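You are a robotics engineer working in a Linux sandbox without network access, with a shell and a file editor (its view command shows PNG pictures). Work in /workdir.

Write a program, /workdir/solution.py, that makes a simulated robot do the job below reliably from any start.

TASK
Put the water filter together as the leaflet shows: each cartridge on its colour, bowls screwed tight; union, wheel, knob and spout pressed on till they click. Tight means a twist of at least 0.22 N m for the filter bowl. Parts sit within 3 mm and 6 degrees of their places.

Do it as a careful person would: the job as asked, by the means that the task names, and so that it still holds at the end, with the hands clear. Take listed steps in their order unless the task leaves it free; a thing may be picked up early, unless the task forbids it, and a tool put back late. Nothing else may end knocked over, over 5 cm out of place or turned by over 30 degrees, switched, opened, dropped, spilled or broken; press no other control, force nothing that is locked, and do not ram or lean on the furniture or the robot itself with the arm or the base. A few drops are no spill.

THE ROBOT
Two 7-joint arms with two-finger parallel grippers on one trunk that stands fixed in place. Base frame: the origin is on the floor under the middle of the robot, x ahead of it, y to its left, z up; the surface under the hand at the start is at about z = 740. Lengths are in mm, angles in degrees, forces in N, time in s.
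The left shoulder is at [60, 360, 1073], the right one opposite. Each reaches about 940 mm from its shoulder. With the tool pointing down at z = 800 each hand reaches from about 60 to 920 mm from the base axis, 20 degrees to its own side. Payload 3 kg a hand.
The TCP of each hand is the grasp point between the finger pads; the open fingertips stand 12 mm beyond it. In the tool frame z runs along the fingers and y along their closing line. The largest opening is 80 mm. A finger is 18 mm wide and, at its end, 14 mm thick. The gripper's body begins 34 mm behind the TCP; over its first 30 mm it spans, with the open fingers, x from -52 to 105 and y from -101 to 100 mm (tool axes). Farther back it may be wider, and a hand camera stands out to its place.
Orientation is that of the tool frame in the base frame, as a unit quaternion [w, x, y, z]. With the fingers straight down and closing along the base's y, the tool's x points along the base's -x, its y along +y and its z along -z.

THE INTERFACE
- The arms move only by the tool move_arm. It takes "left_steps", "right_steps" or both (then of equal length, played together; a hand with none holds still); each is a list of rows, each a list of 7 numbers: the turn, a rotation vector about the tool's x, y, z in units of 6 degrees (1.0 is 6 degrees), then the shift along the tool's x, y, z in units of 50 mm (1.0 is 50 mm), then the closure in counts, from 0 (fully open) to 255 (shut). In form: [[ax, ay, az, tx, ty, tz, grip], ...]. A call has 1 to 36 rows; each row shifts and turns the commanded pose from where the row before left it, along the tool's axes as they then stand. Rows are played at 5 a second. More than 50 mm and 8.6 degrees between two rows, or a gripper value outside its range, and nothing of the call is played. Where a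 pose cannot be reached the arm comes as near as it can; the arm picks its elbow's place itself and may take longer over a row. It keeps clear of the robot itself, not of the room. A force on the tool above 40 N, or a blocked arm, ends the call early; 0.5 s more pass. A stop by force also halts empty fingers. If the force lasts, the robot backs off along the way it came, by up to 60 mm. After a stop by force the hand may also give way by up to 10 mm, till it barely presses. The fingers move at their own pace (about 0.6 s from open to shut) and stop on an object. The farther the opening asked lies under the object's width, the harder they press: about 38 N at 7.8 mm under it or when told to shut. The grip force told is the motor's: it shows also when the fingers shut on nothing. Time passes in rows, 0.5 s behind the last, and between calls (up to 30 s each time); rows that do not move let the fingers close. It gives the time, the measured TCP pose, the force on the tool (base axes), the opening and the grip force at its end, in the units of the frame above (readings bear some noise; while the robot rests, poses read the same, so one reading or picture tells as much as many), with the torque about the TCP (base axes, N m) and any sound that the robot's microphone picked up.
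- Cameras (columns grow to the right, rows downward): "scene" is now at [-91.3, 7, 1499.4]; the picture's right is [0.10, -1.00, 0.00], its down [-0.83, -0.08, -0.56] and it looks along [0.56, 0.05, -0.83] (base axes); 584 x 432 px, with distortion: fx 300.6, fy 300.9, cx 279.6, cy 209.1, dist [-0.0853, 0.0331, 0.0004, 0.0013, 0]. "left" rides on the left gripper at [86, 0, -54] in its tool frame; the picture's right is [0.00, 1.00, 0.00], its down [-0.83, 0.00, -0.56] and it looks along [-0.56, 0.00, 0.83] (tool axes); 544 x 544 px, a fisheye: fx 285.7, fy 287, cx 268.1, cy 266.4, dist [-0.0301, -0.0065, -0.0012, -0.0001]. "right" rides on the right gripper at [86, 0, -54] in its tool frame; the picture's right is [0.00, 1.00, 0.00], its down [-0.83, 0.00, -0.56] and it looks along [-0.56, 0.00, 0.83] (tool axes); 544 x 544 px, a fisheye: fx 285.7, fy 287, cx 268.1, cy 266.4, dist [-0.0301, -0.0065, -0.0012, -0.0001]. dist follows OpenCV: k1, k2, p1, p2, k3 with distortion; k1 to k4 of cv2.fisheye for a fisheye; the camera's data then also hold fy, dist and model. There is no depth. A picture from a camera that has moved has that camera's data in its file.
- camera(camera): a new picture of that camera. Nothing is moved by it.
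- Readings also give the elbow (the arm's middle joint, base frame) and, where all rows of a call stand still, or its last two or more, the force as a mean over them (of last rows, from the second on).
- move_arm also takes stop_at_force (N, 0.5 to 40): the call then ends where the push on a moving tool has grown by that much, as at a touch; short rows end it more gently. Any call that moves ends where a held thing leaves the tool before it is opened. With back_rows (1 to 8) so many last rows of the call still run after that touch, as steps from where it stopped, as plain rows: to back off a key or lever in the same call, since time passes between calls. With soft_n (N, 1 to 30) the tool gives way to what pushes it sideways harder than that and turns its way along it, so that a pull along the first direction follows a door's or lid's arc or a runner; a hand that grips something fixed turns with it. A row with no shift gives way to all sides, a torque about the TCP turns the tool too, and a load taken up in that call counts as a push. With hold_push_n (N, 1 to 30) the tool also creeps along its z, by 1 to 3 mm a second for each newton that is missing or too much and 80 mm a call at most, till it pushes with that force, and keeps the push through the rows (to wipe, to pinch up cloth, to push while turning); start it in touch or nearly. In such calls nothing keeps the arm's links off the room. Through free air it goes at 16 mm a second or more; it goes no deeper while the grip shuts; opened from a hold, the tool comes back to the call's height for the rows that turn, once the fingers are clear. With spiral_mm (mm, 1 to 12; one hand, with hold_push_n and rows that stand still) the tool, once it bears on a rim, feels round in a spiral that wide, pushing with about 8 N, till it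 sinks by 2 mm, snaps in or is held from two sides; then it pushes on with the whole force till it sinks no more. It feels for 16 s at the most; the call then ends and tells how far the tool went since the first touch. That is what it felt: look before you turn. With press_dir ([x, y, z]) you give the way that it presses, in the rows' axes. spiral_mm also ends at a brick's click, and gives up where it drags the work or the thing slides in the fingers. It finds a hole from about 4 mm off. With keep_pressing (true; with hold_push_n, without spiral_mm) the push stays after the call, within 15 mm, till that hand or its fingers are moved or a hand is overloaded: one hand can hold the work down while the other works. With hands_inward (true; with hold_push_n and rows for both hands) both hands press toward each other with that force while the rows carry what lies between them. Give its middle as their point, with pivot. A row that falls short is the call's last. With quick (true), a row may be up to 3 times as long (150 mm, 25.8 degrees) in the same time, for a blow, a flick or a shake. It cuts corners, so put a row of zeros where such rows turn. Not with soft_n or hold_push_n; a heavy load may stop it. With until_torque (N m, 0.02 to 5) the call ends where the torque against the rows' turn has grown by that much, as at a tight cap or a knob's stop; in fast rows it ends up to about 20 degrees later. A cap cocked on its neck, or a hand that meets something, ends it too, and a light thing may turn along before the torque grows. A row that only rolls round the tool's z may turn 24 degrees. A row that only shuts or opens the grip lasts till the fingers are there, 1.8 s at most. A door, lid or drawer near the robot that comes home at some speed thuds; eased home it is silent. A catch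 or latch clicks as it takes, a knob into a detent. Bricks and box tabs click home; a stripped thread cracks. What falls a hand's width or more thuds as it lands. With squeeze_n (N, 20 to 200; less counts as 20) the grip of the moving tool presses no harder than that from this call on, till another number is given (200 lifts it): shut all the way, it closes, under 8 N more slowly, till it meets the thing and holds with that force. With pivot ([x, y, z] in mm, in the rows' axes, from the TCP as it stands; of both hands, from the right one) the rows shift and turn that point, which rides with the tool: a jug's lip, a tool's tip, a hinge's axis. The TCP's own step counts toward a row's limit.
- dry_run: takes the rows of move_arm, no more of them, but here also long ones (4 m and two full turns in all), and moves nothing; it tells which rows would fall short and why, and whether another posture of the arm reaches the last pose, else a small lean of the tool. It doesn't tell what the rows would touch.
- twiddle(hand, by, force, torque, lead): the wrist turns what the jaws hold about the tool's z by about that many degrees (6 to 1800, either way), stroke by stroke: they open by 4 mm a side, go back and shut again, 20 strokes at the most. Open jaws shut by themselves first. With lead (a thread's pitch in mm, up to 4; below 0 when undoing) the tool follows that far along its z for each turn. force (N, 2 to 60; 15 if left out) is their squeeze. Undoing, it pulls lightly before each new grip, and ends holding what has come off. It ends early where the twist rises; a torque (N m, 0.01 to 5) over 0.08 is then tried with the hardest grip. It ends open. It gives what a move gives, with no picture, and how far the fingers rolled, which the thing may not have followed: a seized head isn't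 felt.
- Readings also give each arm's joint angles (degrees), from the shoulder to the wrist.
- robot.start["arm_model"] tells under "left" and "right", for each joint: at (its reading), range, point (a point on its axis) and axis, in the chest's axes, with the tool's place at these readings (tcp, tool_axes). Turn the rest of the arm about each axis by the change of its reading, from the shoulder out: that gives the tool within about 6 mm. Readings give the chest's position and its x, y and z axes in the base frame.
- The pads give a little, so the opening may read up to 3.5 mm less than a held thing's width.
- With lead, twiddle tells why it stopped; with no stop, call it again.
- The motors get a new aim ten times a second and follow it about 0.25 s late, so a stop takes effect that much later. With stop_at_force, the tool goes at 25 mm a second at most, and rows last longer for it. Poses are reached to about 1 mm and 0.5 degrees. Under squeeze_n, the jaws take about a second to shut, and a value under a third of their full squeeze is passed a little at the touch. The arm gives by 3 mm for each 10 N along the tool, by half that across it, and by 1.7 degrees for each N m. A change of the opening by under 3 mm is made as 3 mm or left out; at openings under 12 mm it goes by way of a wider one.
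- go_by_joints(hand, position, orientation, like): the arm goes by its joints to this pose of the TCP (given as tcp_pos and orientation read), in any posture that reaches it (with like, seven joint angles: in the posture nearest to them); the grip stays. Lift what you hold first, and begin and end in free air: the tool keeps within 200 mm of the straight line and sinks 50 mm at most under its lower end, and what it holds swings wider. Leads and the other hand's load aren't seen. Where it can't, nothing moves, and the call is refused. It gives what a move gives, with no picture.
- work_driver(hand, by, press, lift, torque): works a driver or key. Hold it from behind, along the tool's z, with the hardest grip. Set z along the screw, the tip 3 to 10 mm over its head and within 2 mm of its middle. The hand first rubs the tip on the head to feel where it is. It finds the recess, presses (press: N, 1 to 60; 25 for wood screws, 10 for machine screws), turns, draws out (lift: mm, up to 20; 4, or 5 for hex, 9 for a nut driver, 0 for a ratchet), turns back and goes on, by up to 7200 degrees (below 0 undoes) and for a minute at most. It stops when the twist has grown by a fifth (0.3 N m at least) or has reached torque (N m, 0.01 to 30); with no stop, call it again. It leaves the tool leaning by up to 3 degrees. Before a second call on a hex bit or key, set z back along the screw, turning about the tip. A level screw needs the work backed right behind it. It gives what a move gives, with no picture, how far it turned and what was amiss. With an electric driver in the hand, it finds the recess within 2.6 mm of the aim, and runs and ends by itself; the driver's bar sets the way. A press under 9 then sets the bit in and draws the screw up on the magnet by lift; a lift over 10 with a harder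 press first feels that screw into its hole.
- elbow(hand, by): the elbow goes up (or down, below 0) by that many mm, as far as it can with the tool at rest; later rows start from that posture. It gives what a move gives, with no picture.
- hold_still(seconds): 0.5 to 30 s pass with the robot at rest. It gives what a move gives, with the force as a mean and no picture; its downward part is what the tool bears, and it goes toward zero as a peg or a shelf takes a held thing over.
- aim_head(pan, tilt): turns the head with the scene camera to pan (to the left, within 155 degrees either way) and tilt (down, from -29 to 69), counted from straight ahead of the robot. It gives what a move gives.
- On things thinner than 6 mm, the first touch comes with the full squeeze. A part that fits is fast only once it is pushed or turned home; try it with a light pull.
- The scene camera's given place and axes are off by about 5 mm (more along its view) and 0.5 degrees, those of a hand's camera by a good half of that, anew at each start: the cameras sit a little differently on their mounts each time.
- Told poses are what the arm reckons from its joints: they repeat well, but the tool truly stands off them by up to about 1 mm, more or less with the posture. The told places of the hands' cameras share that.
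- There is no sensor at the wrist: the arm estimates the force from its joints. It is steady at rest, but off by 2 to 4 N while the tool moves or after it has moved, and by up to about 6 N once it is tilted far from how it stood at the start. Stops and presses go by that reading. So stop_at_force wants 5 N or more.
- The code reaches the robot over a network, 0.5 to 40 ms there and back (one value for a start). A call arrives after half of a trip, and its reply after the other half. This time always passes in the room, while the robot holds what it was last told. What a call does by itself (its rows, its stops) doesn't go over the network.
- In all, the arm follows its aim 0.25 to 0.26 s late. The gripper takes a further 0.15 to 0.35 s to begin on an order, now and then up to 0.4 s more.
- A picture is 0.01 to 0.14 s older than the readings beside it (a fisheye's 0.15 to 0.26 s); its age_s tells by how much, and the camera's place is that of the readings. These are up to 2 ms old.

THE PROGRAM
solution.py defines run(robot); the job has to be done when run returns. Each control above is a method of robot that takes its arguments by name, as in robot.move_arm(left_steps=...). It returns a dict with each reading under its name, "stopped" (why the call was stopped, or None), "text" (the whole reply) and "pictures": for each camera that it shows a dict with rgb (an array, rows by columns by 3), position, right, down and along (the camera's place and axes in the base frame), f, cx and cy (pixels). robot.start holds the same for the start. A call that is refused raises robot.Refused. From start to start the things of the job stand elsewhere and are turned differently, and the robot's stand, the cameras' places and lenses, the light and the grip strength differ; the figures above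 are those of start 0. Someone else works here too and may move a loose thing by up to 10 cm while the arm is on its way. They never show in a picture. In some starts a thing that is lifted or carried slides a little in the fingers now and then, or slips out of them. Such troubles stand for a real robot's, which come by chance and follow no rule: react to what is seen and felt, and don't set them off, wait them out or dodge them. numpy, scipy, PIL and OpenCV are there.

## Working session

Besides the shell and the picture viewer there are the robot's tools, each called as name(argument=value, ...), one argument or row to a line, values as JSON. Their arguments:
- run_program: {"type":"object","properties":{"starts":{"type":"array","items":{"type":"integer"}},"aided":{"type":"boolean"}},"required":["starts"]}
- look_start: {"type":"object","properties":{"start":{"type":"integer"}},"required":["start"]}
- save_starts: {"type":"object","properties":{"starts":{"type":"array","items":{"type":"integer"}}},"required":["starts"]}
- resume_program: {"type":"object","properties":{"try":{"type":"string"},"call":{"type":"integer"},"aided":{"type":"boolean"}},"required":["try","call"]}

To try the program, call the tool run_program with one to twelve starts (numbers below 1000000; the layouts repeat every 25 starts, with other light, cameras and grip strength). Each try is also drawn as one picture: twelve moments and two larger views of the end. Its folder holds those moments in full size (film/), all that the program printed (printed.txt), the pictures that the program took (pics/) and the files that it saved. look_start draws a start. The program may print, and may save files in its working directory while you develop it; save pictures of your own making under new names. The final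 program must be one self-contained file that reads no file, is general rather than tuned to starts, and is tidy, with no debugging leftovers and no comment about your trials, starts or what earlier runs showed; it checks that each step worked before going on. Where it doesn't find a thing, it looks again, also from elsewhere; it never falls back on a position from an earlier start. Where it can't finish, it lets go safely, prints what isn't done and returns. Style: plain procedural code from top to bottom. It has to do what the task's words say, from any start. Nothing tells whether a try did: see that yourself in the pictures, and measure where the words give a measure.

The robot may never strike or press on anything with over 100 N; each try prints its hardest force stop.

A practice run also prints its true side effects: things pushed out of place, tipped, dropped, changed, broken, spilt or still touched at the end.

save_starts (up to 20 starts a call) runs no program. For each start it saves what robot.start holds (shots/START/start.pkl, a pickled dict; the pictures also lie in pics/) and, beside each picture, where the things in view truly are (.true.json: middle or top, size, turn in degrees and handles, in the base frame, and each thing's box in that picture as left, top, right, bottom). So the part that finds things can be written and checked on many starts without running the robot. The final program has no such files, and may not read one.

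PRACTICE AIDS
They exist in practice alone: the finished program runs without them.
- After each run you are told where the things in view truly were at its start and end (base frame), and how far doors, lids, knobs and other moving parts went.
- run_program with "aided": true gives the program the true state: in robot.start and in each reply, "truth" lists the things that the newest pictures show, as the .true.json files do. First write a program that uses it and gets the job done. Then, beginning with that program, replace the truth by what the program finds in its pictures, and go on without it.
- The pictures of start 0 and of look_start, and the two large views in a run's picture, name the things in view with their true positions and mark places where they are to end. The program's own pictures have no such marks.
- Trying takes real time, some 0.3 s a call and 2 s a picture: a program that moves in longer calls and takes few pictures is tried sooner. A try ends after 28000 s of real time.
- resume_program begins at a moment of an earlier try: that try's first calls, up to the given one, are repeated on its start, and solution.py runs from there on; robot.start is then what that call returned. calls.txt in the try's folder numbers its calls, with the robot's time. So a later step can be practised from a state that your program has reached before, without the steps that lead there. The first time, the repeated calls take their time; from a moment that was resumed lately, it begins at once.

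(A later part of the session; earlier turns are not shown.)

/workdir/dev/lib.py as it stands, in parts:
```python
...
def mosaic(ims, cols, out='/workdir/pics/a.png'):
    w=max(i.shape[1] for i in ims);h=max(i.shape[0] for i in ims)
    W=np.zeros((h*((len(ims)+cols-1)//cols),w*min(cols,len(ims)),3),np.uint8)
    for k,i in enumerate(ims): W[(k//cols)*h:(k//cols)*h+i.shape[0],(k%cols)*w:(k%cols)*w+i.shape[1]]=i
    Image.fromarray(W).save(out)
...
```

```bash
cd /workdir; cat src/45_find.py src/50_arm.py
```

```text
# ---------------------------------------------------------------------------
# Finding things: by their paint first, then by their edges.
# ---------------------------------------------------------------------------

# Log red/green, log blue/green and log brightness, counted from the table's wood; then their spreads.
TINTS = {
    "white": (-0.12, 0.20, 0.25, 0.05, 0.07, 0.35),
    "red": (0.62, 0.10, -0.5, 0.22, 0.13, 0.7),
    "green": (-0.68, -0.22, -0.5, 0.18, 0.13, 0.7),
    "blue": (-0.55, 0.70, -0.7, 0.24, 0.18, 0.7),
    "orange": (0.35, -0.50, -0.55, 0.13, 0.20, 0.7),
    "cream": (-0.07, -0.06, -0.1, 0.03, 0.09, 0.45),
    "black": (-0.15, 0.17, -1.4, 0.13, 0.12, 0.3),
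    "grey": (-0.16, 0.26, -0.3, 0.04, 0.05, 0.3),
    "metal": (-0.12, 0.16, -0.3, 0.08, 0.08, 0.55),
    "mat": (-0.29, 0.10, -0.2, 0.05, 0.05, 0.4),
    "wood": (0.0, 0.0, -0.05, 0.03, 0.06, 0.4),
}
TURNED = {"base": 3, "leaflet": 2, "union": 8, "spout": 4}
REST_TILTS = {"leaflet": (-60,), "disc": (0, 37, 180), "bowl": (90, 0), "strainer": (0, 90), "union": (0, 20, 45, 90),
              "wheel": (0, 20, 90), "knob": (0, 20, 90), **{paint: (0, 90) for paint in CARTRIDGES}}
REST_HEIGHTS = {"base": (TABLE,), "leaflet": (TABLE,), "holder": (TRAY_TOP,), "spout": (TRAY_TOP + 1,),
                "seal": (TRAY_TOP + 8, TRAY_TOP, TABLE)}


def add_paints(view):
    """Adds, for each paint, how sure each pixel is to be of it and not of the table or a tray."""
    logs = np.log(cv2.GaussianBlur(view["rgb"].astype(np.float32), (0, 0), 0.8) + 4)
    tint = np.dstack([logs[..., 0] - logs[..., 1], logs[..., 2] - logs[..., 1], logs.mean(2)])
    table = project(view, grid(np.arange(250, 950, 6), np.arange(-700, 750, 6), [TABLE]).reshape(-1, 3))
    sample = lookup(tint, table[lookup(view["clear"], table) > 0.99])
    sample = sample[sample[:, 2] > np.percentile(sample[:, 2], 90) - 1]
    wood = np.array([0.18, -0.3])
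    for spread in (0.07, 0.05, 0.035, 0.03):
        weight = np.exp(-0.5 * (((sample[:, :2] - wood) / [spread, 1.6 * spread]) ** 2).sum(1)) + 1e-12
        wood = weight @ sample[:, :2] / weight.sum()
    tint -= np.float32([*wood, weight @ sample[:, 2] / weight.sum()])
    thin_dark = cv2.morphologyEx(tint[..., 2], cv2.MORPH_BLACKHAT, np.ones((9, 9), np.uint8))
    tint[..., 2] = np.maximum(tint[..., 2] - np.maximum(thin_dark - 0.15, 0), -1.4)
    like = {name: np.exp(-0.5 * (((tint - np.float32(t[:3])) / np.float32(t[3:])) ** 2).sum(2)) for name, t in TINTS.items()}
    ground = {"wood": 2 * like["wood"], "mat": 2 * like["mat"]}
    view["paints"] = {PAINT[name]: value / (value + sum(v for key, v in ground.items() if key != name) + 0.05)
                      for name, value in like.items()}


def bodies(things):
    return [(SHAPES[thing["kind"]], thing["pose"]) for thing in things]


def middle_of(thing):
    return apply(thing["pose"], SHAPES[thing["kind"]]["middle"])


def hull_in(view, points):
    return cv2.convexHull(project(view, points).round().astype(np.int32))


def uncovered(view, things, table):
    """The part of a picture that lies over the table and shows neither the gripper nor one of these things."""
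    mask = cv2.fillConvexPoly(np.zeros_like(view["clear"]), hull_in(view, table), 1) * view["clear"]
    for shape, pose in bodies(things):
        hull = hull_in(view, apply(pose, shape["skin"][:, :3]))
        cv2.polylines(cv2.fillConvexPoly(mask, hull, 0), [hull], True, 0, 3)
    return mask


def paint_volume(views, masks, paints, points):
    """For each paint, how much of it the pictures show in line with each point."""
    totals, weights = {paint: 0 for paint in paints}, 0.3 / 400 ** 2
    for view, mask in zip(views, masks):
        pixels = project(view, points)
        weight = lookup(mask, pixels) / ((points - view["pose"][:3, 3]) ** 2).sum(-1).astype(np.float32)
        weights = weights + weight
        for paint in paints:
            totals[paint] = totals[paint] + weight * lookup(view["paints"][paint], pixels)
    return {paint: (total / weights) ** 2 for paint, total in totals.items()}


def rest_poses(kind, step):
    """The ways in which a thing may rest, each with its middle over the origin."""
    shape, poses = SHAPES[kind], []
    for tilt in REST_TILTS.get(kind, (0,)):
        level = tilt % 180 == 0
        count = 1 if level and kind not in TURNED else int(np.clip(3 * shape["radius"] / step, 12, 72))
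        spins = range(0, 360, 45) if kind == "union" and not level else [0]
        for yaw, spin in itertools.product(np.arange(count) * 360 / count, spins):
            rotation = turn(Z * yaw) @ turn(Y * tilt) @ turn(Z * spin)
            lowest = (shape["skin"][:, :3] @ rotation[2]).min()
            poses += [pose_of([*-(rotation @ shape["middle"])[:2], height - lowest], rotation)
                      for height in REST_HEIGHTS.get(kind, (TABLE, TRAY_TOP))]
    return poses


def template(shape, gap):
    """Points on a shape that should show their paint, and points a gap beside it that should not."""
    skin, inside = RANDOM.permutation(shape["skin"][shape["skin"][:, 6] != PAINT["glass"]]), []
    paints, counts = np.unique(skin[:, 6], return_counts=True)
    for paint, share in zip(paints, counts ** 0.5 / (counts ** 0.5).sum()):
        own = skin[skin[:, 6] == paint][:int(80 * share) + 1]
        inside += [[*(point[:3] - point[3:6]), paint, share / len(own)] for point in own]
    beside = skin[skin[:, 6] == paints[counts.argmax()]]
    beside[:, :3] += gap * beside[:, 3:6]
    return np.array(inside), beside[cKDTree(skin[:, :3]).query(beside[:, :3])[0] > 0.85 * gap]


def paint_scores(kind, views, masks, centre, reach, step):
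    """Rest poses, a grid of places, and how well the paint agrees with each pose at each place."""
    shape, poses = SHAPES[kind], rest_poses(kind, step)
    inside, beside = template(shape, 6 + shape["radius"] / 12)
    rim = int((1.1 * shape["radius"] + 6) / step) + 2
    top = max(apply(pose, beside[:, :3])[:, 2].max() for pose in poses)
    xs, ys = (middle + step * np.arange(-(half // step) - rim, half // step + rim + 1) for middle, half in zip(centre, reach))
    volume = paint_volume(views, masks, set(inside[:, 3]), np.moveaxis(grid(xs, ys, np.arange(TABLE, top + step, step)), 2, 0))
    places = grid(xs[rim:-rim], ys[rim:-rim])
    scores = np.zeros((len(poses), *places.shape[:2]), np.float32)
    for score, pose in zip(scores, poses):
        level = beside[np.abs(beside[:, 3:6] @ pose[2, :3]) < 0.45][:40]
        marks = np.vstack([inside, np.column_stack([level[:, :3], level[:, 6], np.full(len(level), -0.7 / len(level))])])
        cells = np.round((apply(pose, marks[:, :3]) - TABLE * Z) / step + [rim, rim, 0]).astype(int).clip(0)
        for (i, j, k), (paint, weight) in zip(cells, marks[:, 3:]):
            score += np.float32(weight) * volume[paint][k, i:i + score.shape[0], j:j + score.shape[1]]
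    return poses, places, scores


def best_views(views, thing, count):
    """The nearest views that show a thing well."""
    points = apply(thing["pose"], SHAPES[thing["kind"]]["skin"][::10, :3])
    worth = [lookup(view["clear"], project(view, points)).mean() ** 2 / np.linalg.norm(view["pose"][:3, 3] - middle_of(thing))
             for view in views]
    return [views[k] for k in np.argsort(worth)[::-1][:count] if worth[k] > 0]


def paint_match(shape, pose, views, others):
    """The share of a shape's visible skin that shows its paint."""
    skin = RANDOM.permutation(shape["skin"][shape["skin"][:, 6] != PAINT["glass"]])[:300]
    points, normals, found = apply(pose, skin[:, :3]), skin[:, 3:6] @ pose[:3, :3].T, []
    for view in views:
        eye = view["pose"][:3, 3]
        rays, pixels = unit(points - eye), project(view, points)
        shown = ((rays * normals).sum(1) < -0.35) & (lookup(view["within"], pixels) > 0.99)
        shown &= cast_all([(shape, pose), view["gripper"], *others], eye, rays)[0] > np.linalg.norm(points - eye, axis=1) - 2
        found += [lookup(view["paints"][paint], pixels[shown & (skin[:, 6] == paint)]) for paint in set(skin[shown, 6])]
    return np.concatenate(found).mean() if found else 0.0


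def doubts(kind, pose, scale=1.0):
    """The ways in which a resting thing may be off a guessed pose."""
    spin, tilt = TURNED.get(kind, 0), min(7, 150 / SHAPES[kind]["radius"])
    if abs(pose[2, 2]) > 0.99:
        tilt = 0 if kind in ("base", "holder") else tilt / 3
    return scale * np.vstack([freedoms((2, 2, 1)), freedoms(tilt=(tilt, tilt, spin), axes=pose[:3, :3]).reshape(-1, 6)])


def settle(thing, views, things, scale=1.0):
    """The thing drawn onto the edges in the pictures, with a rating from 0 to 1 of how well they show it."""
    kind, shape, views = thing["kind"], SHAPES[thing["kind"]], best_views(views, thing, 4)
    others = bodies(other for other in things if other is not thing)
    if not views:
        return {**thing, "rating": 0.0}
    pose, matched = fit_pose(shape, thing["pose"], views, doubts(kind, thing["pose"], scale), others)
    painted = paint_match(shape, pose, views, others)
    return {**thing, "pose": pose, "rating": matched * painted ** 0.5, "matched": matched, "painted": painted}


def tilt_of(pose):
    return angle_between(pose[:3, 2], Z)


def identify(kind, views, masks, things, place, step):
    """The best rated pose of a thing that lies at about this place."""
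    poses, places, scores = paint_scores(kind, views, masks, place, (4 * step, 4 * step), step)
    radius, guesses, tilts = SHAPES[kind]["radius"], [], []
    for k in np.argsort(-scores.max((1, 2))):
        pose = shifted(poses[k], [*places.reshape(-1, 2)[scores[k].argmax()], 0])
        ends = apply(pose, np.diag([radius * (kind in TURNED), 0, radius]))
        if all(np.abs(ends - other).max() > 6 for _, other in guesses) and tilts.count(round(tilt_of(pose))) < 2 + (kind in TURNED):
            guesses.append((pose, ends))
            tilts.append(round(tilt_of(pose)))
    return max((settle({"kind": kind, "pose": pose}, views, things) for pose, _ in guesses), key=lambda thing: thing["rating"])


def search(kind, views, things, table, centre, reach, count=1):
    """The best rated things of a kind within reach (x, y) of a place, apart from the things known."""
    radius = SHAPES[kind]["radius"]
    masks, step = [uncovered(view, things, table) for view in views], max(5, radius // 22)
    _, places, scores = paint_scores(kind, views, masks, centre, reach, step)
    best = scores.max(0)
    peaks = np.argwhere((best == ndimage.maximum_filter(best, 5)) & (best > max(0.3 * best.max(), 0.01)))
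    peaks = sorted(map(tuple, peaks), key=lambda peak: -best[peak])[:2 * count + 3]
    found = [{**identify(kind, views, masks, things, places[peak], step / 2), "score": best[peak]} for peak in peaks]
    kept = []
    for thing in sorted(found, key=lambda thing: -thing["rating"]):
        if all(np.linalg.norm(middle_of(thing) - middle_of(other)) > 0.7 * radius for other in kept):
            kept.append(thing)
    return kept


def find_table(views):
    """Points along the table's edge."""
    points = grid(np.arange(50, 1300, 8), np.arange(-1200, 1200, 8), [TABLE])[:, :, 0]
    volume = paint_volume(views, [view["clear"] for view in views], [PAINT["wood"], PAINT["mat"]], points)
    patches, _ = ndimage.label(ndimage.binary_opening(sum(volume.values()) > 0.3, iterations=4))
    sizes = np.bincount(patches.ravel())
    corners = cv2.convexHull(points[(patches > 0) & (sizes[patches] > 1000)][:, :2].astype(np.float32))[:, 0]
    edge = np.linspace(corners, np.roll(corners, 1, 0), 30).reshape(-1, 2)
    return np.column_stack([edge, np.full(len(edge), TABLE)])


# ---------------------------------------------------------------------------
# The arms: what they reach, and plain moves.
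# ---------------------------------------------------------------------------

SIDE = {"left": 1, "right": -1}
EASY_ROLL = -45.0


def tool_pose(place, yaw=0.0, tilt=0.0):
    """Fingers down, the camera behind them as seen along the yaw; a positive tilt points them back under it."""
    return pose_of(place, turn(Z * yaw) @ turn(Y * tilt) @ DOWN)


def lean_and_yaw(rotation):
    lean = turn_onto(-Z, rotation[:, 2])
    return turn_vector(lean), heading(lean.T @ rotation[:, 1]) - 90


def arm_chain(model, angles):
    """Joint axes, joint points and the tool's axes and place, for many sets of joint angles at once."""
    rotation, origin = np.tile(np.eye(3), (len(angles), 1, 1)), np.tile(model["chest"], (len(angles), 1))
    axes, points = [], []
    for axis, point, change in zip(model["axis"], model["point"], (angles - model["at"]).T):
        axes.append(rotation @ axis)
        points.append(origin + rotation @ point)
        rotation = turn(axes[-1] * change[:, None]) @ rotation
        origin = points[-1] - rotation @ point
    return np.stack(axes, 1), np.stack(points, 1), rotation @ model["tool_axes"].T, origin + rotation @ model["tcp"]


def postures(model, poses):
    """For each tool pose: joint angles with the elbow up, their strain (infinite out of reach) and the joints' places."""
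    poses, side = np.asarray(poses), model["side"]
    offset = poses[:, :3, 3] - 200 * poses[:, :3, 2] - model["shoulder"]
    bearing = heading(offset.T)
    yaw = heading((poses[:, :2, 1] - poses[:, :2, 2] * (poses[:, 2, 1] / (poses[:, 2, 2] - 1))[:, None]).T) - 90
    angles = np.tile([0.0, 20, 0, 110, 0, 50, 0], (len(poses), 1))
    angles[:, 0], angles[:, 6] = -side * bearing, EASY_ROLL + wrap(side * (yaw - bearing) - EASY_ROLL)
    low, high = model["range"].T
    for _ in range(30):
        axes, points, rotation, place = arm_chain(model, angles)
        error = np.hstack([(poses[:, :3, 3] - place) / 6, turn_vector(poses[:, :3, :3] @ rotation.transpose(0, 2, 1))])
        jacobian = np.dstack([np.cross(axes, place[:, None] - points) * np.radians(1 / 6), axes]).transpose(0, 2, 1)
        ease = 0.5 * (np.maximum(low + 15 - angles, 0) - np.maximum(angles - high + 15, 0)) - angles * [0, 0, 0.2, 0, 0, 0, 0]
        wanted = error - np.einsum("nij,nj->ni", jacobian, ease)
        solved = np.linalg.solve(jacobian @ jacobian.transpose(0, 2, 1) + 1e-4 * np.eye(6), wanted[..., None])[..., 0]
        step = ease + np.einsum("nij,ni->nj", jacobian, solved)
        angles = np.clip(angles + step / np.maximum(1, np.abs(step).max(1, keepdims=True) / 15), low + 2, high - 2)
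    room = np.minimum(angles - low, high - angles)
    strain = (np.maximum(1 - room / [30, 25, 30, 25, 50, 35, 55], 0) ** 2).sum(1) * 4 + (angles[:, 2] / 45) ** 2
    return angles, np.where(np.abs(error).max(1) < 0.3, strain, np.inf), points


def command(cell, name, **arguments):
    reply = getattr(cell["robot"], name)(**arguments)
    cell["reading"].update(reply)
    return reply


def tool_of(cell, hand):
    w, x, y, z = cell["reading"][hand + "_orientation"]
    return pose_of(cell["reading"][hand + "_tcp_pos"], Rotation.from_quat([x, y, z, w]).as_matrix())


def line(start, end, pace=40.0):
    """The poses of a straight move, at most `pace` mm apart."""
    twist, shift = turn_vector(end[:3, :3] @ start[:3, :3].T), end[:3, 3] - start[:3, 3]
    count = int(max(np.linalg.norm(shift) / pace, np.linalg.norm(twist) / 8)) + 1
    return [pose_of(start[:3, 3] + shift * share, turn(twist * share) @ start[:3, :3]) for share in np.arange(1, count + 1) / count]


def sweep(model, start, roll, end):
    """The poses of a move round the shoulder; the wrist turns from its roll the way that keeps it off its stops."""
    ends = []
    for pose in (start, end):
        offset = pose[:3, 3] - model["shoulder"]
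        lean, yaw = lean_and_yaw(pose[:3, :3])
        ends.append(np.array([np.hypot(*offset[:2]), heading(offset), offset[2], yaw, *lean]))
    change = ends[1] - ends[0]
    unwound = model["side"] * (postures(model, [end])[0][0, 6] - roll) + change[1]
    change[3] = unwound + wrap(change[3] - unwound)
    length = np.linalg.norm([change[0], np.radians(change[1]) * max(ends[0][0], ends[1][0]), change[2]])
    count = int(max(length / 42, (abs(change[3]) + np.linalg.norm(change[4:])) / 8)) + 1
    return [pose_of(model["shoulder"] + turn(Z * bearing) @ [radius, 0, height], turn(lean) @ turn(Z * yaw) @ DOWN)
            for radius, bearing, height, yaw, *lean in ends[0] + np.outer(np.arange(1, count + 1) / count, change)]


def rows_along(cell, hand, path):
    closure = float(np.clip(255 * (1 - cell["opening"][hand] / 80), 0, 255))
    steps = [inverse(a) @ b for a, b in zip([tool_of(cell, hand), *path], path)]
    return [[*(turn_vector(step[:3, :3]) / 6).tolist(), *(step[:3, 3] / 50).tolist(), closure] for step in steps]


def follow(cell, hand, path, rest=0, **options):
    """Plays a path of tool poses, and rests at its end for some rows; gives the last reply."""
    path = list(path) + [path[-1]] * rest
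    calls = -(-len(path) // 36)
    for part in np.array_split(np.array(path), calls):
        reply = command(cell, "move_arm", **{hand + "_steps": rows_along(cell, hand, list(part))}, **options)
        if reply["stopped"]:
            break
    return reply


def arm_models(start):
    models = {}
    for hand, side in SIDE.items():
        model = {key: np.array(value, float) for key, value in start["arm_model"][hand].items()}
        chest = np.array(start["chest position"], float)
        models[hand] = {**model, "side": side, "chest": chest, "shoulder": chest + model["point"][0]}
    return models
```

```bash
cd /workdir; cat dev/lib.py dev/data.py dev/t_cal.py dev/t_find.py; cat solution.py; cat dev/exp0.py; ls runs dev shots/0; cat dev/lg.sh
```

```text
# development access to the program's parts
import glob, json, sys, pickle
from PIL import Image
for _f in sorted(glob.glob('/workdir/src/[0-9]*.py')):
    exec(compile(open(_f).read(), _f, 'exec'), globals())
CAM_NOM = pose_of([86,0,-54], np.array([[0,1,0],[-.8265,0,-.563],[-.563,0,.8265]]).T)
def loadview(path, fix=np.eye(4), w=80):
    p = json.load(open(path.replace('.png','.json'))); p['rgb'] = np.array(Image.open(path).convert('RGB'))
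    R = Rotation.from_matrix(np.array([p['right'],p['down'],p['along']]).T).as_matrix()
    v = make_view(p, pose_of(p['position'], R)@inverse(CAM_NOM), w); v['name']=path.split('/')[-1]; v['pose']=v['told']@fix
    return v
def crop(v,p,r,size=300,gamma=.8):
    c=project(v,np.array([p],float))[0]; r=r*286/np.linalg.norm(v['pose'][:3,3]-p); sc=size/(2*r)
    return cv2.warpAffine((255*(v['rgb']/255.)**gamma).astype(np.uint8),np.array([[sc,0,-(c[0]-r)*sc],[0,sc,-(c[1]-r)*sc]]),(size,size),flags=cv2.INTER_CUBIC)
def overlay(view, things, box=None, sc=4, size=None):
    pts=[seen_edges(s,p,view,[t for t in things if t[1] is not p])[1] for s,p in things]
    pts=np.vstack(pts)
    if box is None:
        if not len(pts): return np.zeros((size or 10,size or 10,3),np.uint8)
        lo,hi=pts.min(0)-10,pts.max(0)+10
        if size: m=(lo+hi)/2; r=(hi-lo).max()/2; lo,hi=m-r,m+r
        box=(*lo,*hi)
    if size: sc=size/(box[2]-box[0])
    W,H=(size,size) if size else (int((box[2]-box[0])*sc),int((box[3]-box[1])*sc))
    M=np.array([[sc,0,-box[0]*sc],[0,sc,-box[1]*sc]])
    im=cv2.warpAffine(view['rgb'],M,(W,H),flags=cv2.INTER_CUBIC)
    for p in pts: cv2.circle(im,tuple(int(x) for x in np.round((p-box[:2])*sc*16)),14,(0,255,255),-1,cv2.LINE_AA,4)
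    cv2.putText(im,view.get('name',''),(2,10),0,.35,(255,255,0),1)
    return im
def mosaic(ims, cols, out='/workdir/pics/a.png'):
    w=max(i.shape[1] for i in ims);h=max(i.shape[0] for i in ims)
    W=np.zeros((h*((len(ims)+cols-1)//cols),w*min(cols,len(ims)),3),np.uint8)
    for k,i in enumerate(ims): W[(k//cols)*h:(k//cols)*h+i.shape[0],(k%cols)*w:(k%cols)*w+i.shape[1]]=i
    Image.fromarray(W).save(out)
def pstr(p): return f"{p[:3,3].round(2)} z={p[:3,2].round(3)} yaw={heading(p[:3,0]):.2f}"
np.set_printoptions(suppress=True, linewidth=170)
from lib import *
import os
def hand_thing(T,w=80): return ({'faces':np.zeros((0,11)),'boxes':hand_boxes(w)[:7],'middle':np.zeros(3),'radius':1e4},T)
def load_run(d):
    D=pickle.load(open(d+'/data.pkl','rb')); fs=[f for f in sorted(glob.glob(d+'/pics/*.png')) if '/000_' not in f]
    V=[]
    for f,m in zip(fs,D['views']):
        pic=dict(m['pic']); pic['rgb']=np.array(Image.open(f).convert('RGB'))
        v=make_view(pic,m['tool'],80); v['name']=f.split('/')[-1]; v['tag']=m['tag']; v['hand']=m['hand']; V.append(v)
    return V,D['start']
def load_cal(d):
    V,st=load_run(d); C=pickle.load(open(d+'/cal.pkl','rb'))
    for v in V: v['pose']=v['told']@C[v['hand']][0]
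    return V,st,C['left'][1]
KIND={'bowl seal':'seal','sediment cartridge':'cream','carbon cartridge':'black','mineral cartridge':'orange','centring disc':'disc','filter bowl':'bowl','inlet strainer':'strainer','hose union':'union','month wheel':'wheel','flow knob':'knob','filter base':'base'}
from data import *
import time
for d in sorted(glob.glob('../runs/026*')):
    t=time.time(); V,st=load_run(d); print(d,time.time()-t)
    b=[t for t in st['truth'] if t['name']=='filter base'][0]; B=pose_of([*b['centre'][:2],740],turn(Z*b['yaw'])); out={}
    for h in SIDE:
        t=time.time(); C=[v for v in V if v['hand']==h and v['tag']=='calib']
        F,P=calibrate(C,shifted(B,[2,-2,0])); out[h]=(F,P)
        for v in V:
            if v['hand']==h: v['pose']=v['told']@F
        Q,m=refine_pose(SHAPES['base'],P,C,freedoms((1,1,1),(.2,.2,.5)))
        Q2,m2=fit_pose(SHAPES['base'],P,[v for v in V if v['hand']==h and v['tag']=='survey'],freedoms((2,2,2),(0,0,.5)))
        print(h,F[:3,3].round(2),turn_vector(F[:3,:3]).round(2),pstr(P),round(m,2),'survey',(Q2-P)[:3,3].round(2),round(m2,2),round(time.time()-t,1),b['centre'],b['yaw'])
    pickle.dump(out,open(d+'/cal.pkl','wb'))
from data import *
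import time
def check(t,st):
    c=[x for x in st['truth'] if KIND[x['name']]==t['kind']]
    if not c: return f"{middle_of(t).round()} tilt {angle_between(t['pose'][:3,2],Z):.0f} yaw {heading(t['pose'][:3,0]):.0f}"
    m=middle_of(t); x=min(c,key=lambda x:np.linalg.norm(m-x['centre'])); d=np.linalg.norm(m-x['centre']); tl=angle_between(t['pose'][:3,2],Z)
    return f"d={d:.1f} tilt {tl:.0f}/{x['tilt']}"+(f" yaw {wrap(heading(t['pose'][:3,0])-x['yaw']):.0f}" if t['kind'] in TURNED else '')
if __name__=='__main__':
  for d in sys.argv[1:]:
    V,st,B=load_cal(d); S=[v for v in V if v['tag']=='survey']
    for v in S: add_paints(v)
    table=find_table(S); print(table.min(0),table.max(0)); things=[]; centre=np.array([550,0]); reach=(350,300); print(d)
    for kind,n in [('base',1),('leaflet',1),('bowl',3),('orange',1),('union',1),('cream',1),('black',1),('seal',3),('wheel',1),('knob',1),('disc',3),('spout',1),('strainer',1),('holder',4)]:
        t0=time.time(); F=search(kind,S,things,table,centre,reach,n); things+=F[:n]
        print(f'{kind} {time.time()-t0:.0f}s',' | '.join(f"{t['score']:.2f} {t['matched']:.2f} {t['painted']:.2f} "+(check(t,st) if k<n else '') for k,t in enumerate(F[:n+1])))
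        if kind=='base': centre=things[0]['pose'][:2,3]; reach=(450,200)
        if kind=='leaflet': reach=(330,620)
    pickle.dump(things,open(d+'/things.pkl','wb'))
import sys; sys.path.insert(0,'/workdir/dev')
from lib import *
LOG=open('log.txt','a')
def log(*a): print(*a,file=LOG,flush=True)
def run(robot):
    cell={'robot':robot,'reading':dict(robot.start),'opening':{'left':80,'right':80}}
    M=arm_models(robot.start); out={'start':{k:v for k,v in robot.start.items() if k!='pictures'},'views':[]}
    b=[t for t in robot.start['truth'] if t['name']=='filter base'][0]['centre']
    def to(h,g,rest=0):
        p=sweep(M[h],tool_of(cell,h),cell['reading'][h+'_joint angles'][6],g); r=follow(cell,h,p,rest=rest)
        a,s,pts=postures(M[h],[g]); t=tool_of(cell,h)
        log(h,g[:3,3].round(),'err',np.linalg.norm(t[:3,3]-g[:3,3]).round(1),np.round(r[h+'_joint angles']),s.round(1),r['time_s'],r['stopped'])
    def shot(h,tag):
        r=robot.camera(camera=h); out['views'].append({'hand':h,'tag':tag,'tool':tool_of(cell,h),'truth':r['truth'],'pic':{k:v for k,v in r['pictures'][h].items() if k!='rgb'}})
    def park(h): to(h,tool_pose([300,720*SIDE[h],1150],10*SIDE[h]))
    for h in SIDE:
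        t=tool_of(cell,h); follow(cell,h,line(t,pose_of([*t[:2,3],1100],t[:3,:3]))); park(h)
    for h,s in SIDE.items():
        for x,y,tilt in ((380,480,25),(540,480,20),(720,480,5),(720,170,5),(540,170,20),(380,170,25)):
            to(h,tool_pose([x,s*y,1040],0,tilt),rest=4); shot(h,'survey')
        az=heading(np.array(b)-M[h]['shoulder'])
        to(h,tool_pose([b[0],b[1],1040],0))
        for roll,tilt in ((60,0),(-10,0),(-45,25),(-45,-25),(-80,0),(-150,0)):
            to(h,tool_pose([b[0],b[1],890],az+s*roll,tilt),rest=4); shot(h,'calib')
        t=tool_of(cell,h); follow(cell,h,line(t,pose_of([*t[:2,3],1060],t[:3,:3]))); park(h)
    pickle.dump(out,open('data.pkl','wb'))
# experiment helpers
import sys; sys.path.insert(0,'/workdir/dev')
from lib import *
S={'grip':{'left':0,'right':0},'fix':{'left':np.eye(4),'right':np.eye(4)}}
LOG=open('log.txt','a')
def log(*a): print(*a,file=LOG,flush=True)
def call(name,**kw):
    r=getattr(S['robot'],name)(**kw); S['r']=r; return r
def tool(h):
    q=S['r'][h+'_orientation']; return pose_of(S['r'][h+'_tcp_pos'],Rotation.from_quat([*q[1:],q[0]]).as_matrix())
def rows_to(a,b,grip,mm=40,deg=8):
    rv=turn_vector(a[:3,:3].T@b[:3,:3]); d=b[:3,3]-a[:3,3]
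    n=max(1,int(np.ceil(max(np.linalg.norm(d)/mm,np.linalg.norm(rv)/deg)))); rows=[]
    for i in range(n):
        R=a[:3,:3]@turn(rv*i/n); rows.append([float(x) for x in (*(rv/n/6),*(R.T@d/n/50),grip)])
    return rows
def extra(r): return {k:v for k,v in r.items() if not k.startswith(('left_','right_','chest','head','left j','right j')) and k not in('text','pictures','truth','time_s','stopped')}
def go(h,*goals,mm=40,deg=8,rest=0,tag='',**kw):
    a=tool(h); rows=[]
    for b in goals: rows+=rows_to(a,b,S['grip'][h],mm,deg); a=b
    rows+=[[0]*6+[S['grip'][h]]]*rest
    for i in range(0,len(rows),36):
        r=call('move_arm',**{h+'_steps':rows[i:i+36]},**kw)
        if r['stopped']: break
    p=tool(h)
    if tag or r['stopped']: log(tag,h,'at',p[:3,3].round(1),'err',(p[:3,3]-b[:3,3]).round(1),'F',r[h+'_wrist_force'],'T',r[h+'_wrist_torque'],'w',r[h+'_width'],r[h+'_grasp_force'],'t',r['time_s'],r['stopped'],extra(r))
    return r
def grip(h,w,**kw):
    S['grip'][h]=float(np.clip(255*(1-w/80),0,255)); return go(h,tool(h),rest=2,tag=f'grip{w}',**kw)
def hand_shape(w): return {'faces':np.zeros((0,11)),'boxes':hand_boxes(w+0)[:7],'middle':np.zeros(3),'radius':1e4}
def look(h):
    r=S['robot'].camera(camera=h); p=r['pictures'][h]; v=dict(p)
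    v['told']=pose_of(p['position'],Rotation.from_matrix(np.array([p['right'],p['down'],p['along']]).T).as_matrix()); v['pose']=v['told']@S['fix'][h]
    yy,xx=np.mgrid[:544,:544]; c=(np.hypot(xx-p['cx'],yy-p['cy'])<285); c[:3]=0;c[:,:3]=0;c[:,-3:]=0; v['clear']=c.astype(np.float32)
    v['tool']=tool(h); v['hand']=(hand_shape(S['r'][h+'_width']),v['tool']); add_edges(v); v['name']=h; return v
def tp(p,yaw=0,tilt=0): return pose_of(p,turn(Z*yaw)@turn(Y*tilt)@DOWN)
def campose(c,yaw=0,tilt=0):
    R=tp(c,yaw,tilt)[:3,:3]; return pose_of(np.array(c)-R@[86,0,-54],R)
def truth(name):
    return [t for t in S['robot'].start['truth'] if t['name']==name]
def calibrate(h,B,yaws):
    import t_he
    V=[];P=[]
    for yaw in yaws:
        go(h,campose(B[:3,3]+turn(Z*yaw)@[-70,0,240],yaw,10),rest=4); v=look(h)
        p,m=fit_pose(SHAPES['base'],B,[v],freedoms((3,3,3),(.5,.5,.7)),[v['hand']]); V.append(v);P.append(p)
    import io,contextlib
    with contextlib.redirect_stdout(LOG): S['fix'][h]=t_he.solve(V,P)
    for v in V: v['pose']=v['told']@S['fix'][h]
    return fit_pose(SHAPES['base'],B,V,freedoms((2,2,0),(0,0,1)))[0]
def save(n='state'): pickle.dump({k:v for k,v in S.items() if k not in('robot','r')},open(f'/workdir/dev/{n}.pkl','wb'))
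def begin(robot,n=None):
    if n: S.update(pickle.load(open(f'/workdir/dev/{n}.pkl','rb')))
    S['robot']=robot; S['r']=robot.start
def snap(v,things,name): Image.fromarray(overlay(v,things,size=400)).save(name+'.png')
def measure(h,kind,guess,yaw=0,free=None,dist=140):
    c=apply(guess,SHAPES[kind]['middle']); top=apply(guess,SHAPES[kind]['skin'][:,:3])[:,2].max()
    cp=campose([*(c[:2]-turn(Z*yaw)[:2,0]*25),top+dist],yaw)
    t=tool(h); zz=max(t[2,3],cp[2,3],910)
    go(h,pose_of([*t[:2,3],zz],t[:3,:3]),pose_of([*cp[:2,3],zz],cp[:3,:3]),cp,rest=4); v=look(h)
    p,m=fit_pose(SHAPES[kind],guess,[v],freedoms((2,2,0)) if free is None else free,[v['hand']]); log('measure',kind,pstr(p),round(m,2))
    return p
def inhand(h,kind,rel,tag):
    v=look(h); p,m=fit_pose(SHAPES[kind],v['tool']@rel,[v],freedoms((1,.4,1),(.5,1.5,0),v['tool'][:3,:3]),[v['hand']])
    d=inverse(rel)@inverse(v['tool'])@p; log('inhand',kind,'d(tool)',(rel[:3,:3]@d[:3,3]).round(2),(rel[:3,:3]@turn_vector(d[:3,:3])).round(2),round(m,2))
    snap(v,[(SHAPES[kind],p)],tag); return v,inverse(v['tool'])@p
def place_over(h,kind,rel,seat_in_base,lift,tag,yaw=0,tilt=0):
    # hover, measure base and part in one picture, return the tool's goal
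    B=S['B']; seat=B@seat_in_base
    R=turn(Z*yaw)@turn_onto((turn(Z*0)@DOWN@rel[:3,:3])[:,2],Z)@DOWN; g=pose_of(seat[:3,3]-R@rel[:3,3],R)
    t=tool(h); zz=max(t[2,3],g[2,3]+lift,S.get('safe',860)+abs(rel[2,3]))
    go(h,pose_of([*t[:2,3],zz],t[:3,:3]),pose_of([*g[:2,3],zz],R),shifted(g,Z*lift),rest=4,mm=30)
    v,rel2=inhand(h,kind,rel,tag)
    B2,m=fit_pose(SHAPES['base'],B,[v],freedoms((1,1,.3),(0,0,.3)),[v['hand'],(SHAPES[kind],v['tool']@rel2)]+S.get('on',[])); log('base',pstr(B2),round(m,2))
    S['B']=B2=pose_of([*B2[:2,3],740],B2[:3,:3]); seat=B2@seat_in_base
    return pose_of(seat[:3,3]-R@rel2[:3,3],R),rel2
def pick(h,kind,guess,dz,w0,w1,yaw=0,tilt=0,**kw):
    p=measure(h,kind,guess,yaw); grip(h,w0)
    g=tp(p[:3,3]+[0,0,dz],yaw,tilt); go(h,shifted(g,Z*45),shifted(g,Z*8)); go(h,g,mm=5,tag='down')
    grip(h,w1,**kw); rel=inverse(tool(h))@p
    go(h,shifted(g,Z*20),mm=6,tag='lift'); return rel
def lean_grasp(p,height,theta,up=1):
    a=p[:3,2]; y=unit(np.cross(Z,a)); d=-np.cross(a,y); d=d*np.sign(-d[2]); z=np.cos(np.radians(theta))*d-np.sin(np.radians(theta))*a
    x=np.cross(y,z)
    if x[2]*up<0: x,y=-x,-y
    return pose_of(apply(p,[0,0,height]),np.column_stack([x,y,z]))
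def lying(c,head): a=np.array([np.cos(np.radians(head)),np.sin(np.radians(head)),0]); return pose_of(np.array(c)-57.2*a,turn_onto(Z,a))
def joints(h): log('   joints',S['r'][h+'_joint angles'])
def rep(h,tag): r=S['r']; log(tag,tool(h)[:3,3].round(1),'F',r[h+'_wrist_force'],'T',r[h+'_wrist_torque'],'w',r[h+'_width'],r['time_s'],(r['stopped'] or '')[:90],{k:v for k,v in extra(r).items() if not k.startswith('stopped')})
def tr(h,*names):
    r=S['robot'].camera(camera=h); log('    ',[(t['name'],t['centre'],t['yaw'],t['tilt']) for t in r['truth'] if any(n in t['name'] for n in names)])
dev:
__pycache__
base0.py
base3.pkl
base_fit.pkl
base_fit2.pkl
data.py
exp0.py
fitgeo.py
geo.py
he25.pkl
lg.sh
lib.py
sheet.py
short.sh
state.pkl
state2.pkl
state3.pkl
state4.pkl
state5.pkl
state6.pkl
state7.pkl
state8.pkl
state9.pkl
t_ba.py
t_ba2.py
t_ba3.py
t_ba4.py
t_base.py
t_base2.py
t_base3.py
t_cal.py
t_col.py
t_find.py
t_he.py
t_paint.py
t_parts.py
t_seal.py
t_spout.py
t_spout2.py
t_spout3.py
t_spout4.py
t_x.py

runs:
002_start1
004_start0
005_start0
006_start25
007_start1
008_start1
009_start1
010_start1
011_start1
011_start3
012_start1
012_start3
013_start1
014_start1
015_start1
016_start1
017_start1
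018_start1
019_start1
020_start1
021_start1
022_start1
023_start1
024_start1
025_start3
026_start100
026_start101
026_start102
026_start103

shots/0:
pics
start.pkl
sed 's/stopped in row [0-9]* ([a-z]* hand): the force on the tool changed by as much as was asked.*/FORCE/' $1/log.txt | cut -c1-${2:-190}; tail -1 $1/calls.txt
```

View /workdir/start0/pics/000_scene.png

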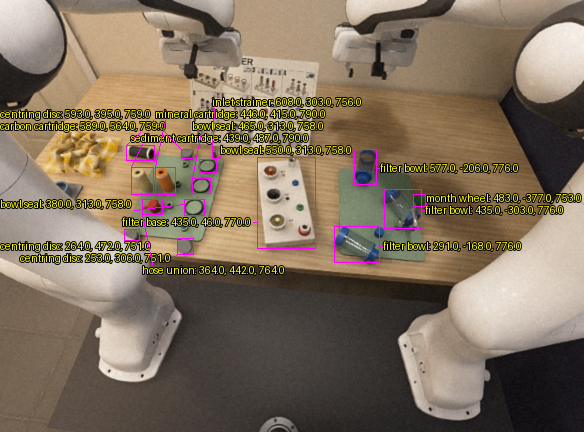

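```bash
cd /workdir/dev; cat > /tmp/a.py <<'E'
import sys; sys.path.insert(0,'/workdir/dev')
from lib import *
fs=[f for f in sorted(glob.glob('/workdir/runs/026_start101/pics/*.png')) if '/000_' not in f]
ims=[np.array(Image.open(f).convert('RGB')) for f in fs]
mosaic([ims[i] for i in (0,2,3,12,14,15)],3)
E
python /tmp/a.py; grep -A18 -m1 "^1\b\|start 1\b" ../all_true.txt | cut -c1-150; head -c 1500 ../all_true.txt
```

```text
== start 1 [548.8, 353.4, 993.3] [520.7, -123.1, 1018.8] [2.0, 53.0]
   bowl seal [417.0, 287.0, 758.0] [58.0, 58.0, 5.0] yaw -88.0 tilt 0 [756.0, 761.0] 
   bowl seal [502.0, 289.0, 758.0] [58.0, 58.0, 5.0] yaw -88.0 tilt 0 [756.0, 761.0] 
   bowl seal [587.0, 291.0, 758.0] [58.0, 58.0, 5.0] yaw -88.0 tilt 0 [756.0, 761.0] 
   carbon cartridge [624.0, 464.0, 790.0] [37.0, 37.0, 85.0] yaw -88.0 tilt 0 [748.0, 833.0] 
   centring disc [326.0, 362.0, 759.0] [42.0, 42.0, 22.0] yaw 43.0 tilt 0 [748.0, 770.0] 
   centring disc [415.0, 365.0, 760.0] [42.0, 42.0, 22.0] yaw -88.0 tilt 0 [749.0, 771.0] 
   centring disc [561.0, 360.0, 759.0] [42.0, 42.0, 22.0] yaw 86.0 tilt 3 [747.0, 772.0] 
   filter base [470.0, 67.0, 770.0] [300.0, 140.0, 60.0] yaw 9.0 tilt 0 [740.0, 800.0] 
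   filter bowl [353.0, -234.0, 776.0] [57.0, 57.0, 115.0] yaw 35.0 tilt 90 [742.0, 809.0] 
   filter bowl [488.0, -389.0, 776.0] [57.0, 57.0, 115.0] yaw -147.0 tilt 90 [742.0, 809.0] 
   filter bowl [596.0, -289.0, 777.0] [57.0, 57.0, 115.0] yaw 74.0 tilt 90 [736.0, 817.0] 
   hose union [341.0, 455.0, 764.0] [51.0, 34.0, 32.0] yaw 109.0 tilt 0 [748.0, 780.0] 
   inlet strainer [514.0, 354.0, 764.0] [14.0, 14.0, 33.0] yaw 76.0 tilt 0 [748.0, 781.0] 
   mineral cartridge [421.0, 477.0, 790.0] [37.0, 37.0, 85.0] yaw -47.0 tilt 0 [748.0, 833.0] 
   month wheel [504.0, -283.0, 756.0] [32.0, 32.0, 17.0] yaw -133.0 tilt 0 [748.0, 765.0] 
   sediment cartridge [502.0, 465.0, 790.0] [37.0, 37.0, 85.0] yaw 139.0 tilt 0 [748.0, 833.0] 
== start 2 [447.0, 400.6, 1003.3] [407.7, -47.4, 1073.1] [15.0, 53.9]
   bowl seal [369.0, 354.0, 758.0] [58.0, 58.0, 5.0] yaw -95.0 tilt 0 [756.0, 761.0] 
== start 0 [607.8, 273.7, 1055.2] [657.4, -154.3, 1057.6] [5.5, 56.0]
   bowl seal [380.0, 313.0, 758.0] [58.0, 58.0, 5.0] yaw -90.0 tilt 0 [756.0, 761.0] 
   bowl seal [465.0, 313.0, 758.0] [58.0, 58.0, 5.0] yaw -90.0 tilt 0 [756.0, 761.0] 
   bowl seal [550.0, 313.0, 758.0] [58.0, 58.0, 5.0] yaw -90.0 tilt 0 [756.0, 761.0] 
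   carbon cartridge [589.0, 564.0, 759.0] [37.0, 37.0, 85.0] yaw -6.0 tilt 90 [738.0, 779.0] 
   centring disc [253.0, 306.0, 751.0] [42.0, 42.0, 22.0] yaw 121.0 tilt 37 [725.0, 778.0] 
   centring disc [264.0, 472.0, 751.0] [42.0, 42.0, 22.0] yaw 90.0 tilt 0 [740.0, 762.0] 
   centring disc [593.0, 395.0, 759.0] [42.0, 42.0, 22.0] yaw 167.0 tilt 0 [748.0, 770.0] 
   filter base [435.0, 46.0, 770.0] [300.0, 140.0, 60.0] yaw 13.0 tilt 0 [740.0, 800.0] 
   filter bowl [291.0, -168.0, 776.0] [57.0, 57.0, 115.0] yaw -32.0 tilt 90 [743.0, 810.0] 
   filter bowl [435.0, -303.0, 776.0] [57.0, 57.0, 115.0] yaw 120.0 tilt 90 [746.0, 807.0] 
   filter bowl [577.0, -206.0, 776.0] [57.0, 57.0, 115.0] yaw -103.0 tilt 90 [742.0, 809.0] 
   hose union [364.0, 442.0, 764.0] [51.0, 34.0, 32.0] yaw -62.0 tilt 0 [748.0, 780.0] 
   inlet strainer [608.0, 303.0, 756.0] [14.0, 14.0, 33.0] yaw 114.0 tilt 0 [740.0, 773.0] 
   mineral cartridge [446.0, 415.0, 790.0] [37.0, 37.0, 85.0] yaw 8.0 tilt 0 [748.0, 833.0] 
   month wheel [483.0, -377.0, 753.0] [32.0, 32.0, 17.0] yaw 153.0 tilt 19 [738.0, 768.0] 
   sediment cartridge [439.0, 487.0, 790.0] [37.0, 37.0, 85.0] yaw 30.0 til
```

View /workdir/pics/a.png

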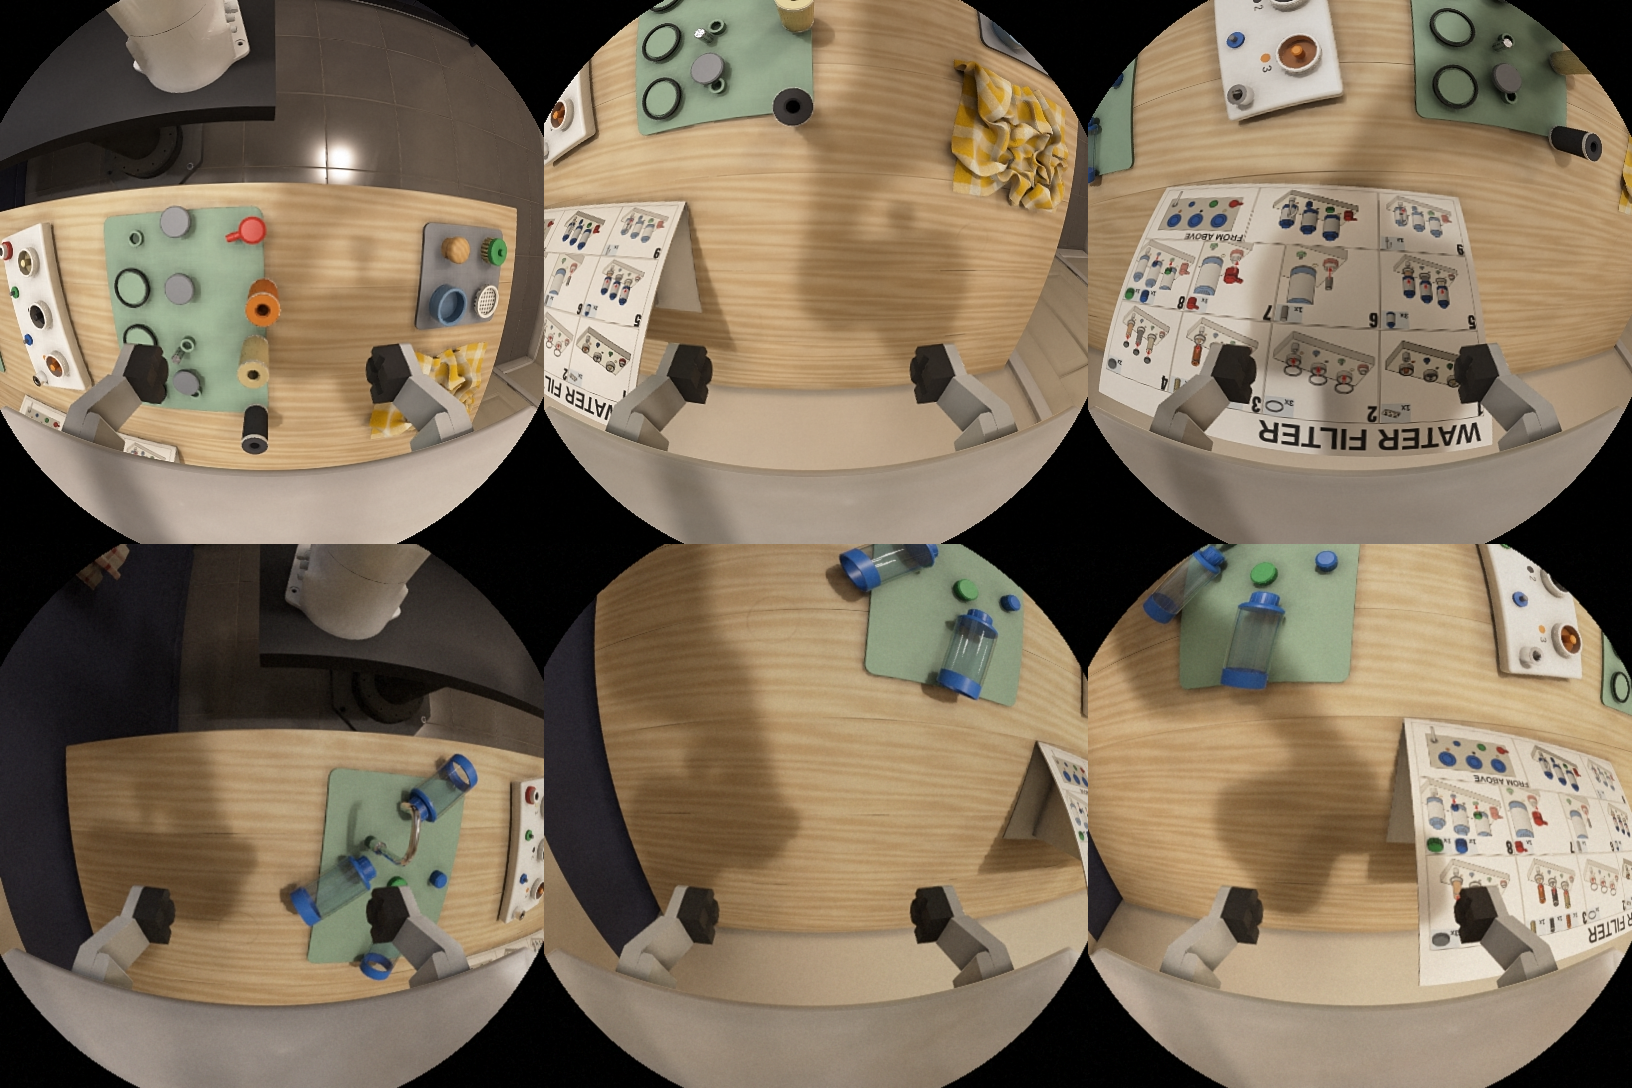

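```bash
cd /workdir; cat > /tmp/a.py <<'E'
import re,numpy as np
L=open('all_true.txt').read().split('== start ')[1:]
for s in L:
    rows=[(m[1],np.array(eval(m[2])),float(m[4]),int(m[5])) for m in re.finditer(r'   ([a-z ]+) (\[.*?\]) (\[.*?\]) yaw (\S+) tilt (\d+)',s)]
    b=[r for r in rows if r[0]=='filter base'][0]
    d=np.array([r[1]-b[1] for r in rows]); l=d[d[:,1]>10]; r_=d[d[:,1]<-10]
    odd=' '.join(f"{r[0].split()[-1][:4]}{r[3]}" for r in rows if r[3]>6 and r[0]!='filter bowl')
    print(s.split()[0],b[1][:2].astype(int),int(b[2]),'L',*l[:,:2].min(0).astype(int),*l[:,:2].max(0).astype(int),'R',*r_[:,:2].min(0).astype(int),*r_[:,:2].max(0).astype(int),odd)
E
python /tmp/a.py; python -c "
import pickle;s=pickle.load(open('/workdir/shots/0/start.pkl','rb'));import numpy as np;m=s['arm_model']['left'];print({k:np.round(v,1).tolist() for k,v in m.items()})"
```

```text
0 [435  46] 13 L -182 257 173 518 R -144 -423 142 -214 cart90 disc37 whee19
1 [470  67] 9 L -144 220 154 410 R -117 -456 126 -301 
2 [436 142] 171 L -167 188 163 400 R -57 -371 88 -203 unio18
3 [530  81] 160 L -160 157 177 480 R -117 -442 131 -231 cart90 stra90
4 [495 128] -175 L -184 217 149 439 R -166 -461 136 -297 
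5 [698   4] -144 L -169 188 127 501 R -128 -424 109 -224 cart90 stra90
6 [542 -27] -85 L -236 221 118 465 R -188 -423 57 -200 unio47 stra90
7 [487 -88] -90 L -120 212 221 434 R -95 -425 193 -234 
8 [406  85] 49 L -125 228 207 487 R -128 -338 166 -232 stra90 cart90
9 [575 153] 29 L -154 142 165 417 R 44 -473 180 -308 unio23 stra90 whee18
10 [469  26] 110 L -124 219 214 426 R -109 -351 215 -218 unio47
11 [635  29] -176 L -151 254 178 490 R -60 -397 89 -182 
12 [327 -40] -78 L -51 192 336 506 R 31 -434 221 -295 cart90 disc36 disc37 cart90
13 [495   3] 7 L -140 186 162 559 R 4 -384 187 -247 cart90 whee23 cart90
14 [450  40] -55 L -108 236 210 424 R -47 -485 166 -259 
15 [561 -62] -96 L -220 225 43 479 R -185 -458 33 -303 disc37 cart90
16 [411 -93] 72 L -94 212 210 463 R -28 -401 217 -215 unio17
17 [352  -6] 85 L -47 219 256 480 R -35 -436 199 -284 cart90
18 [473   2] -158 L -131 246 146 501 R -162 -406 74 -224 cart90 disc37 whee19
19 [516  60] -168 L -135 247 152 507 R -110 -425 46 -128 disc37 cart90
20 [514 158] -172 L -152 186 193 403 R -124 -437 180 -313 unio18
21 [415 -12] 158 L -150 171 249 410 R -84 -434 232 -284 cart90 stra90
22 [582  -8] 1 L -173 275 168 465 R -55 -426 121 -155 disc37
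23 [536  95] 12 L -170 212 173 462 R -93 -372 86 -161 unio19
24 [479 111] 23 L -173 202 235 459 R -144 -485 116 -287 cart90 disc37 cart90 cart90Traceback (most recent call last):
  File "<string>", line 2, in <module>
    import pickle;s=pickle.load(open('/workdir/shots/0/start.pkl','rb'));import numpy as np;m=s['arm_model']['left'];print({k:np.round(v,1).tolist() for k,v in m.items()})
                                                                                                                              ~~~~~~~~^^^^^
    return _wrapfunc(a, 'round', decimals=decimals, out=out)
    return _wrapit(obj, method, *args, **kwds)
    result = getattr(arr, method)(*args, **kwds)
numpy._core._exceptions._UFuncOutputCastingError: Cannot cast ufunc 'multiply' output from dtype('float64') to dtype('bool') with casting rule 'same_kind'
```

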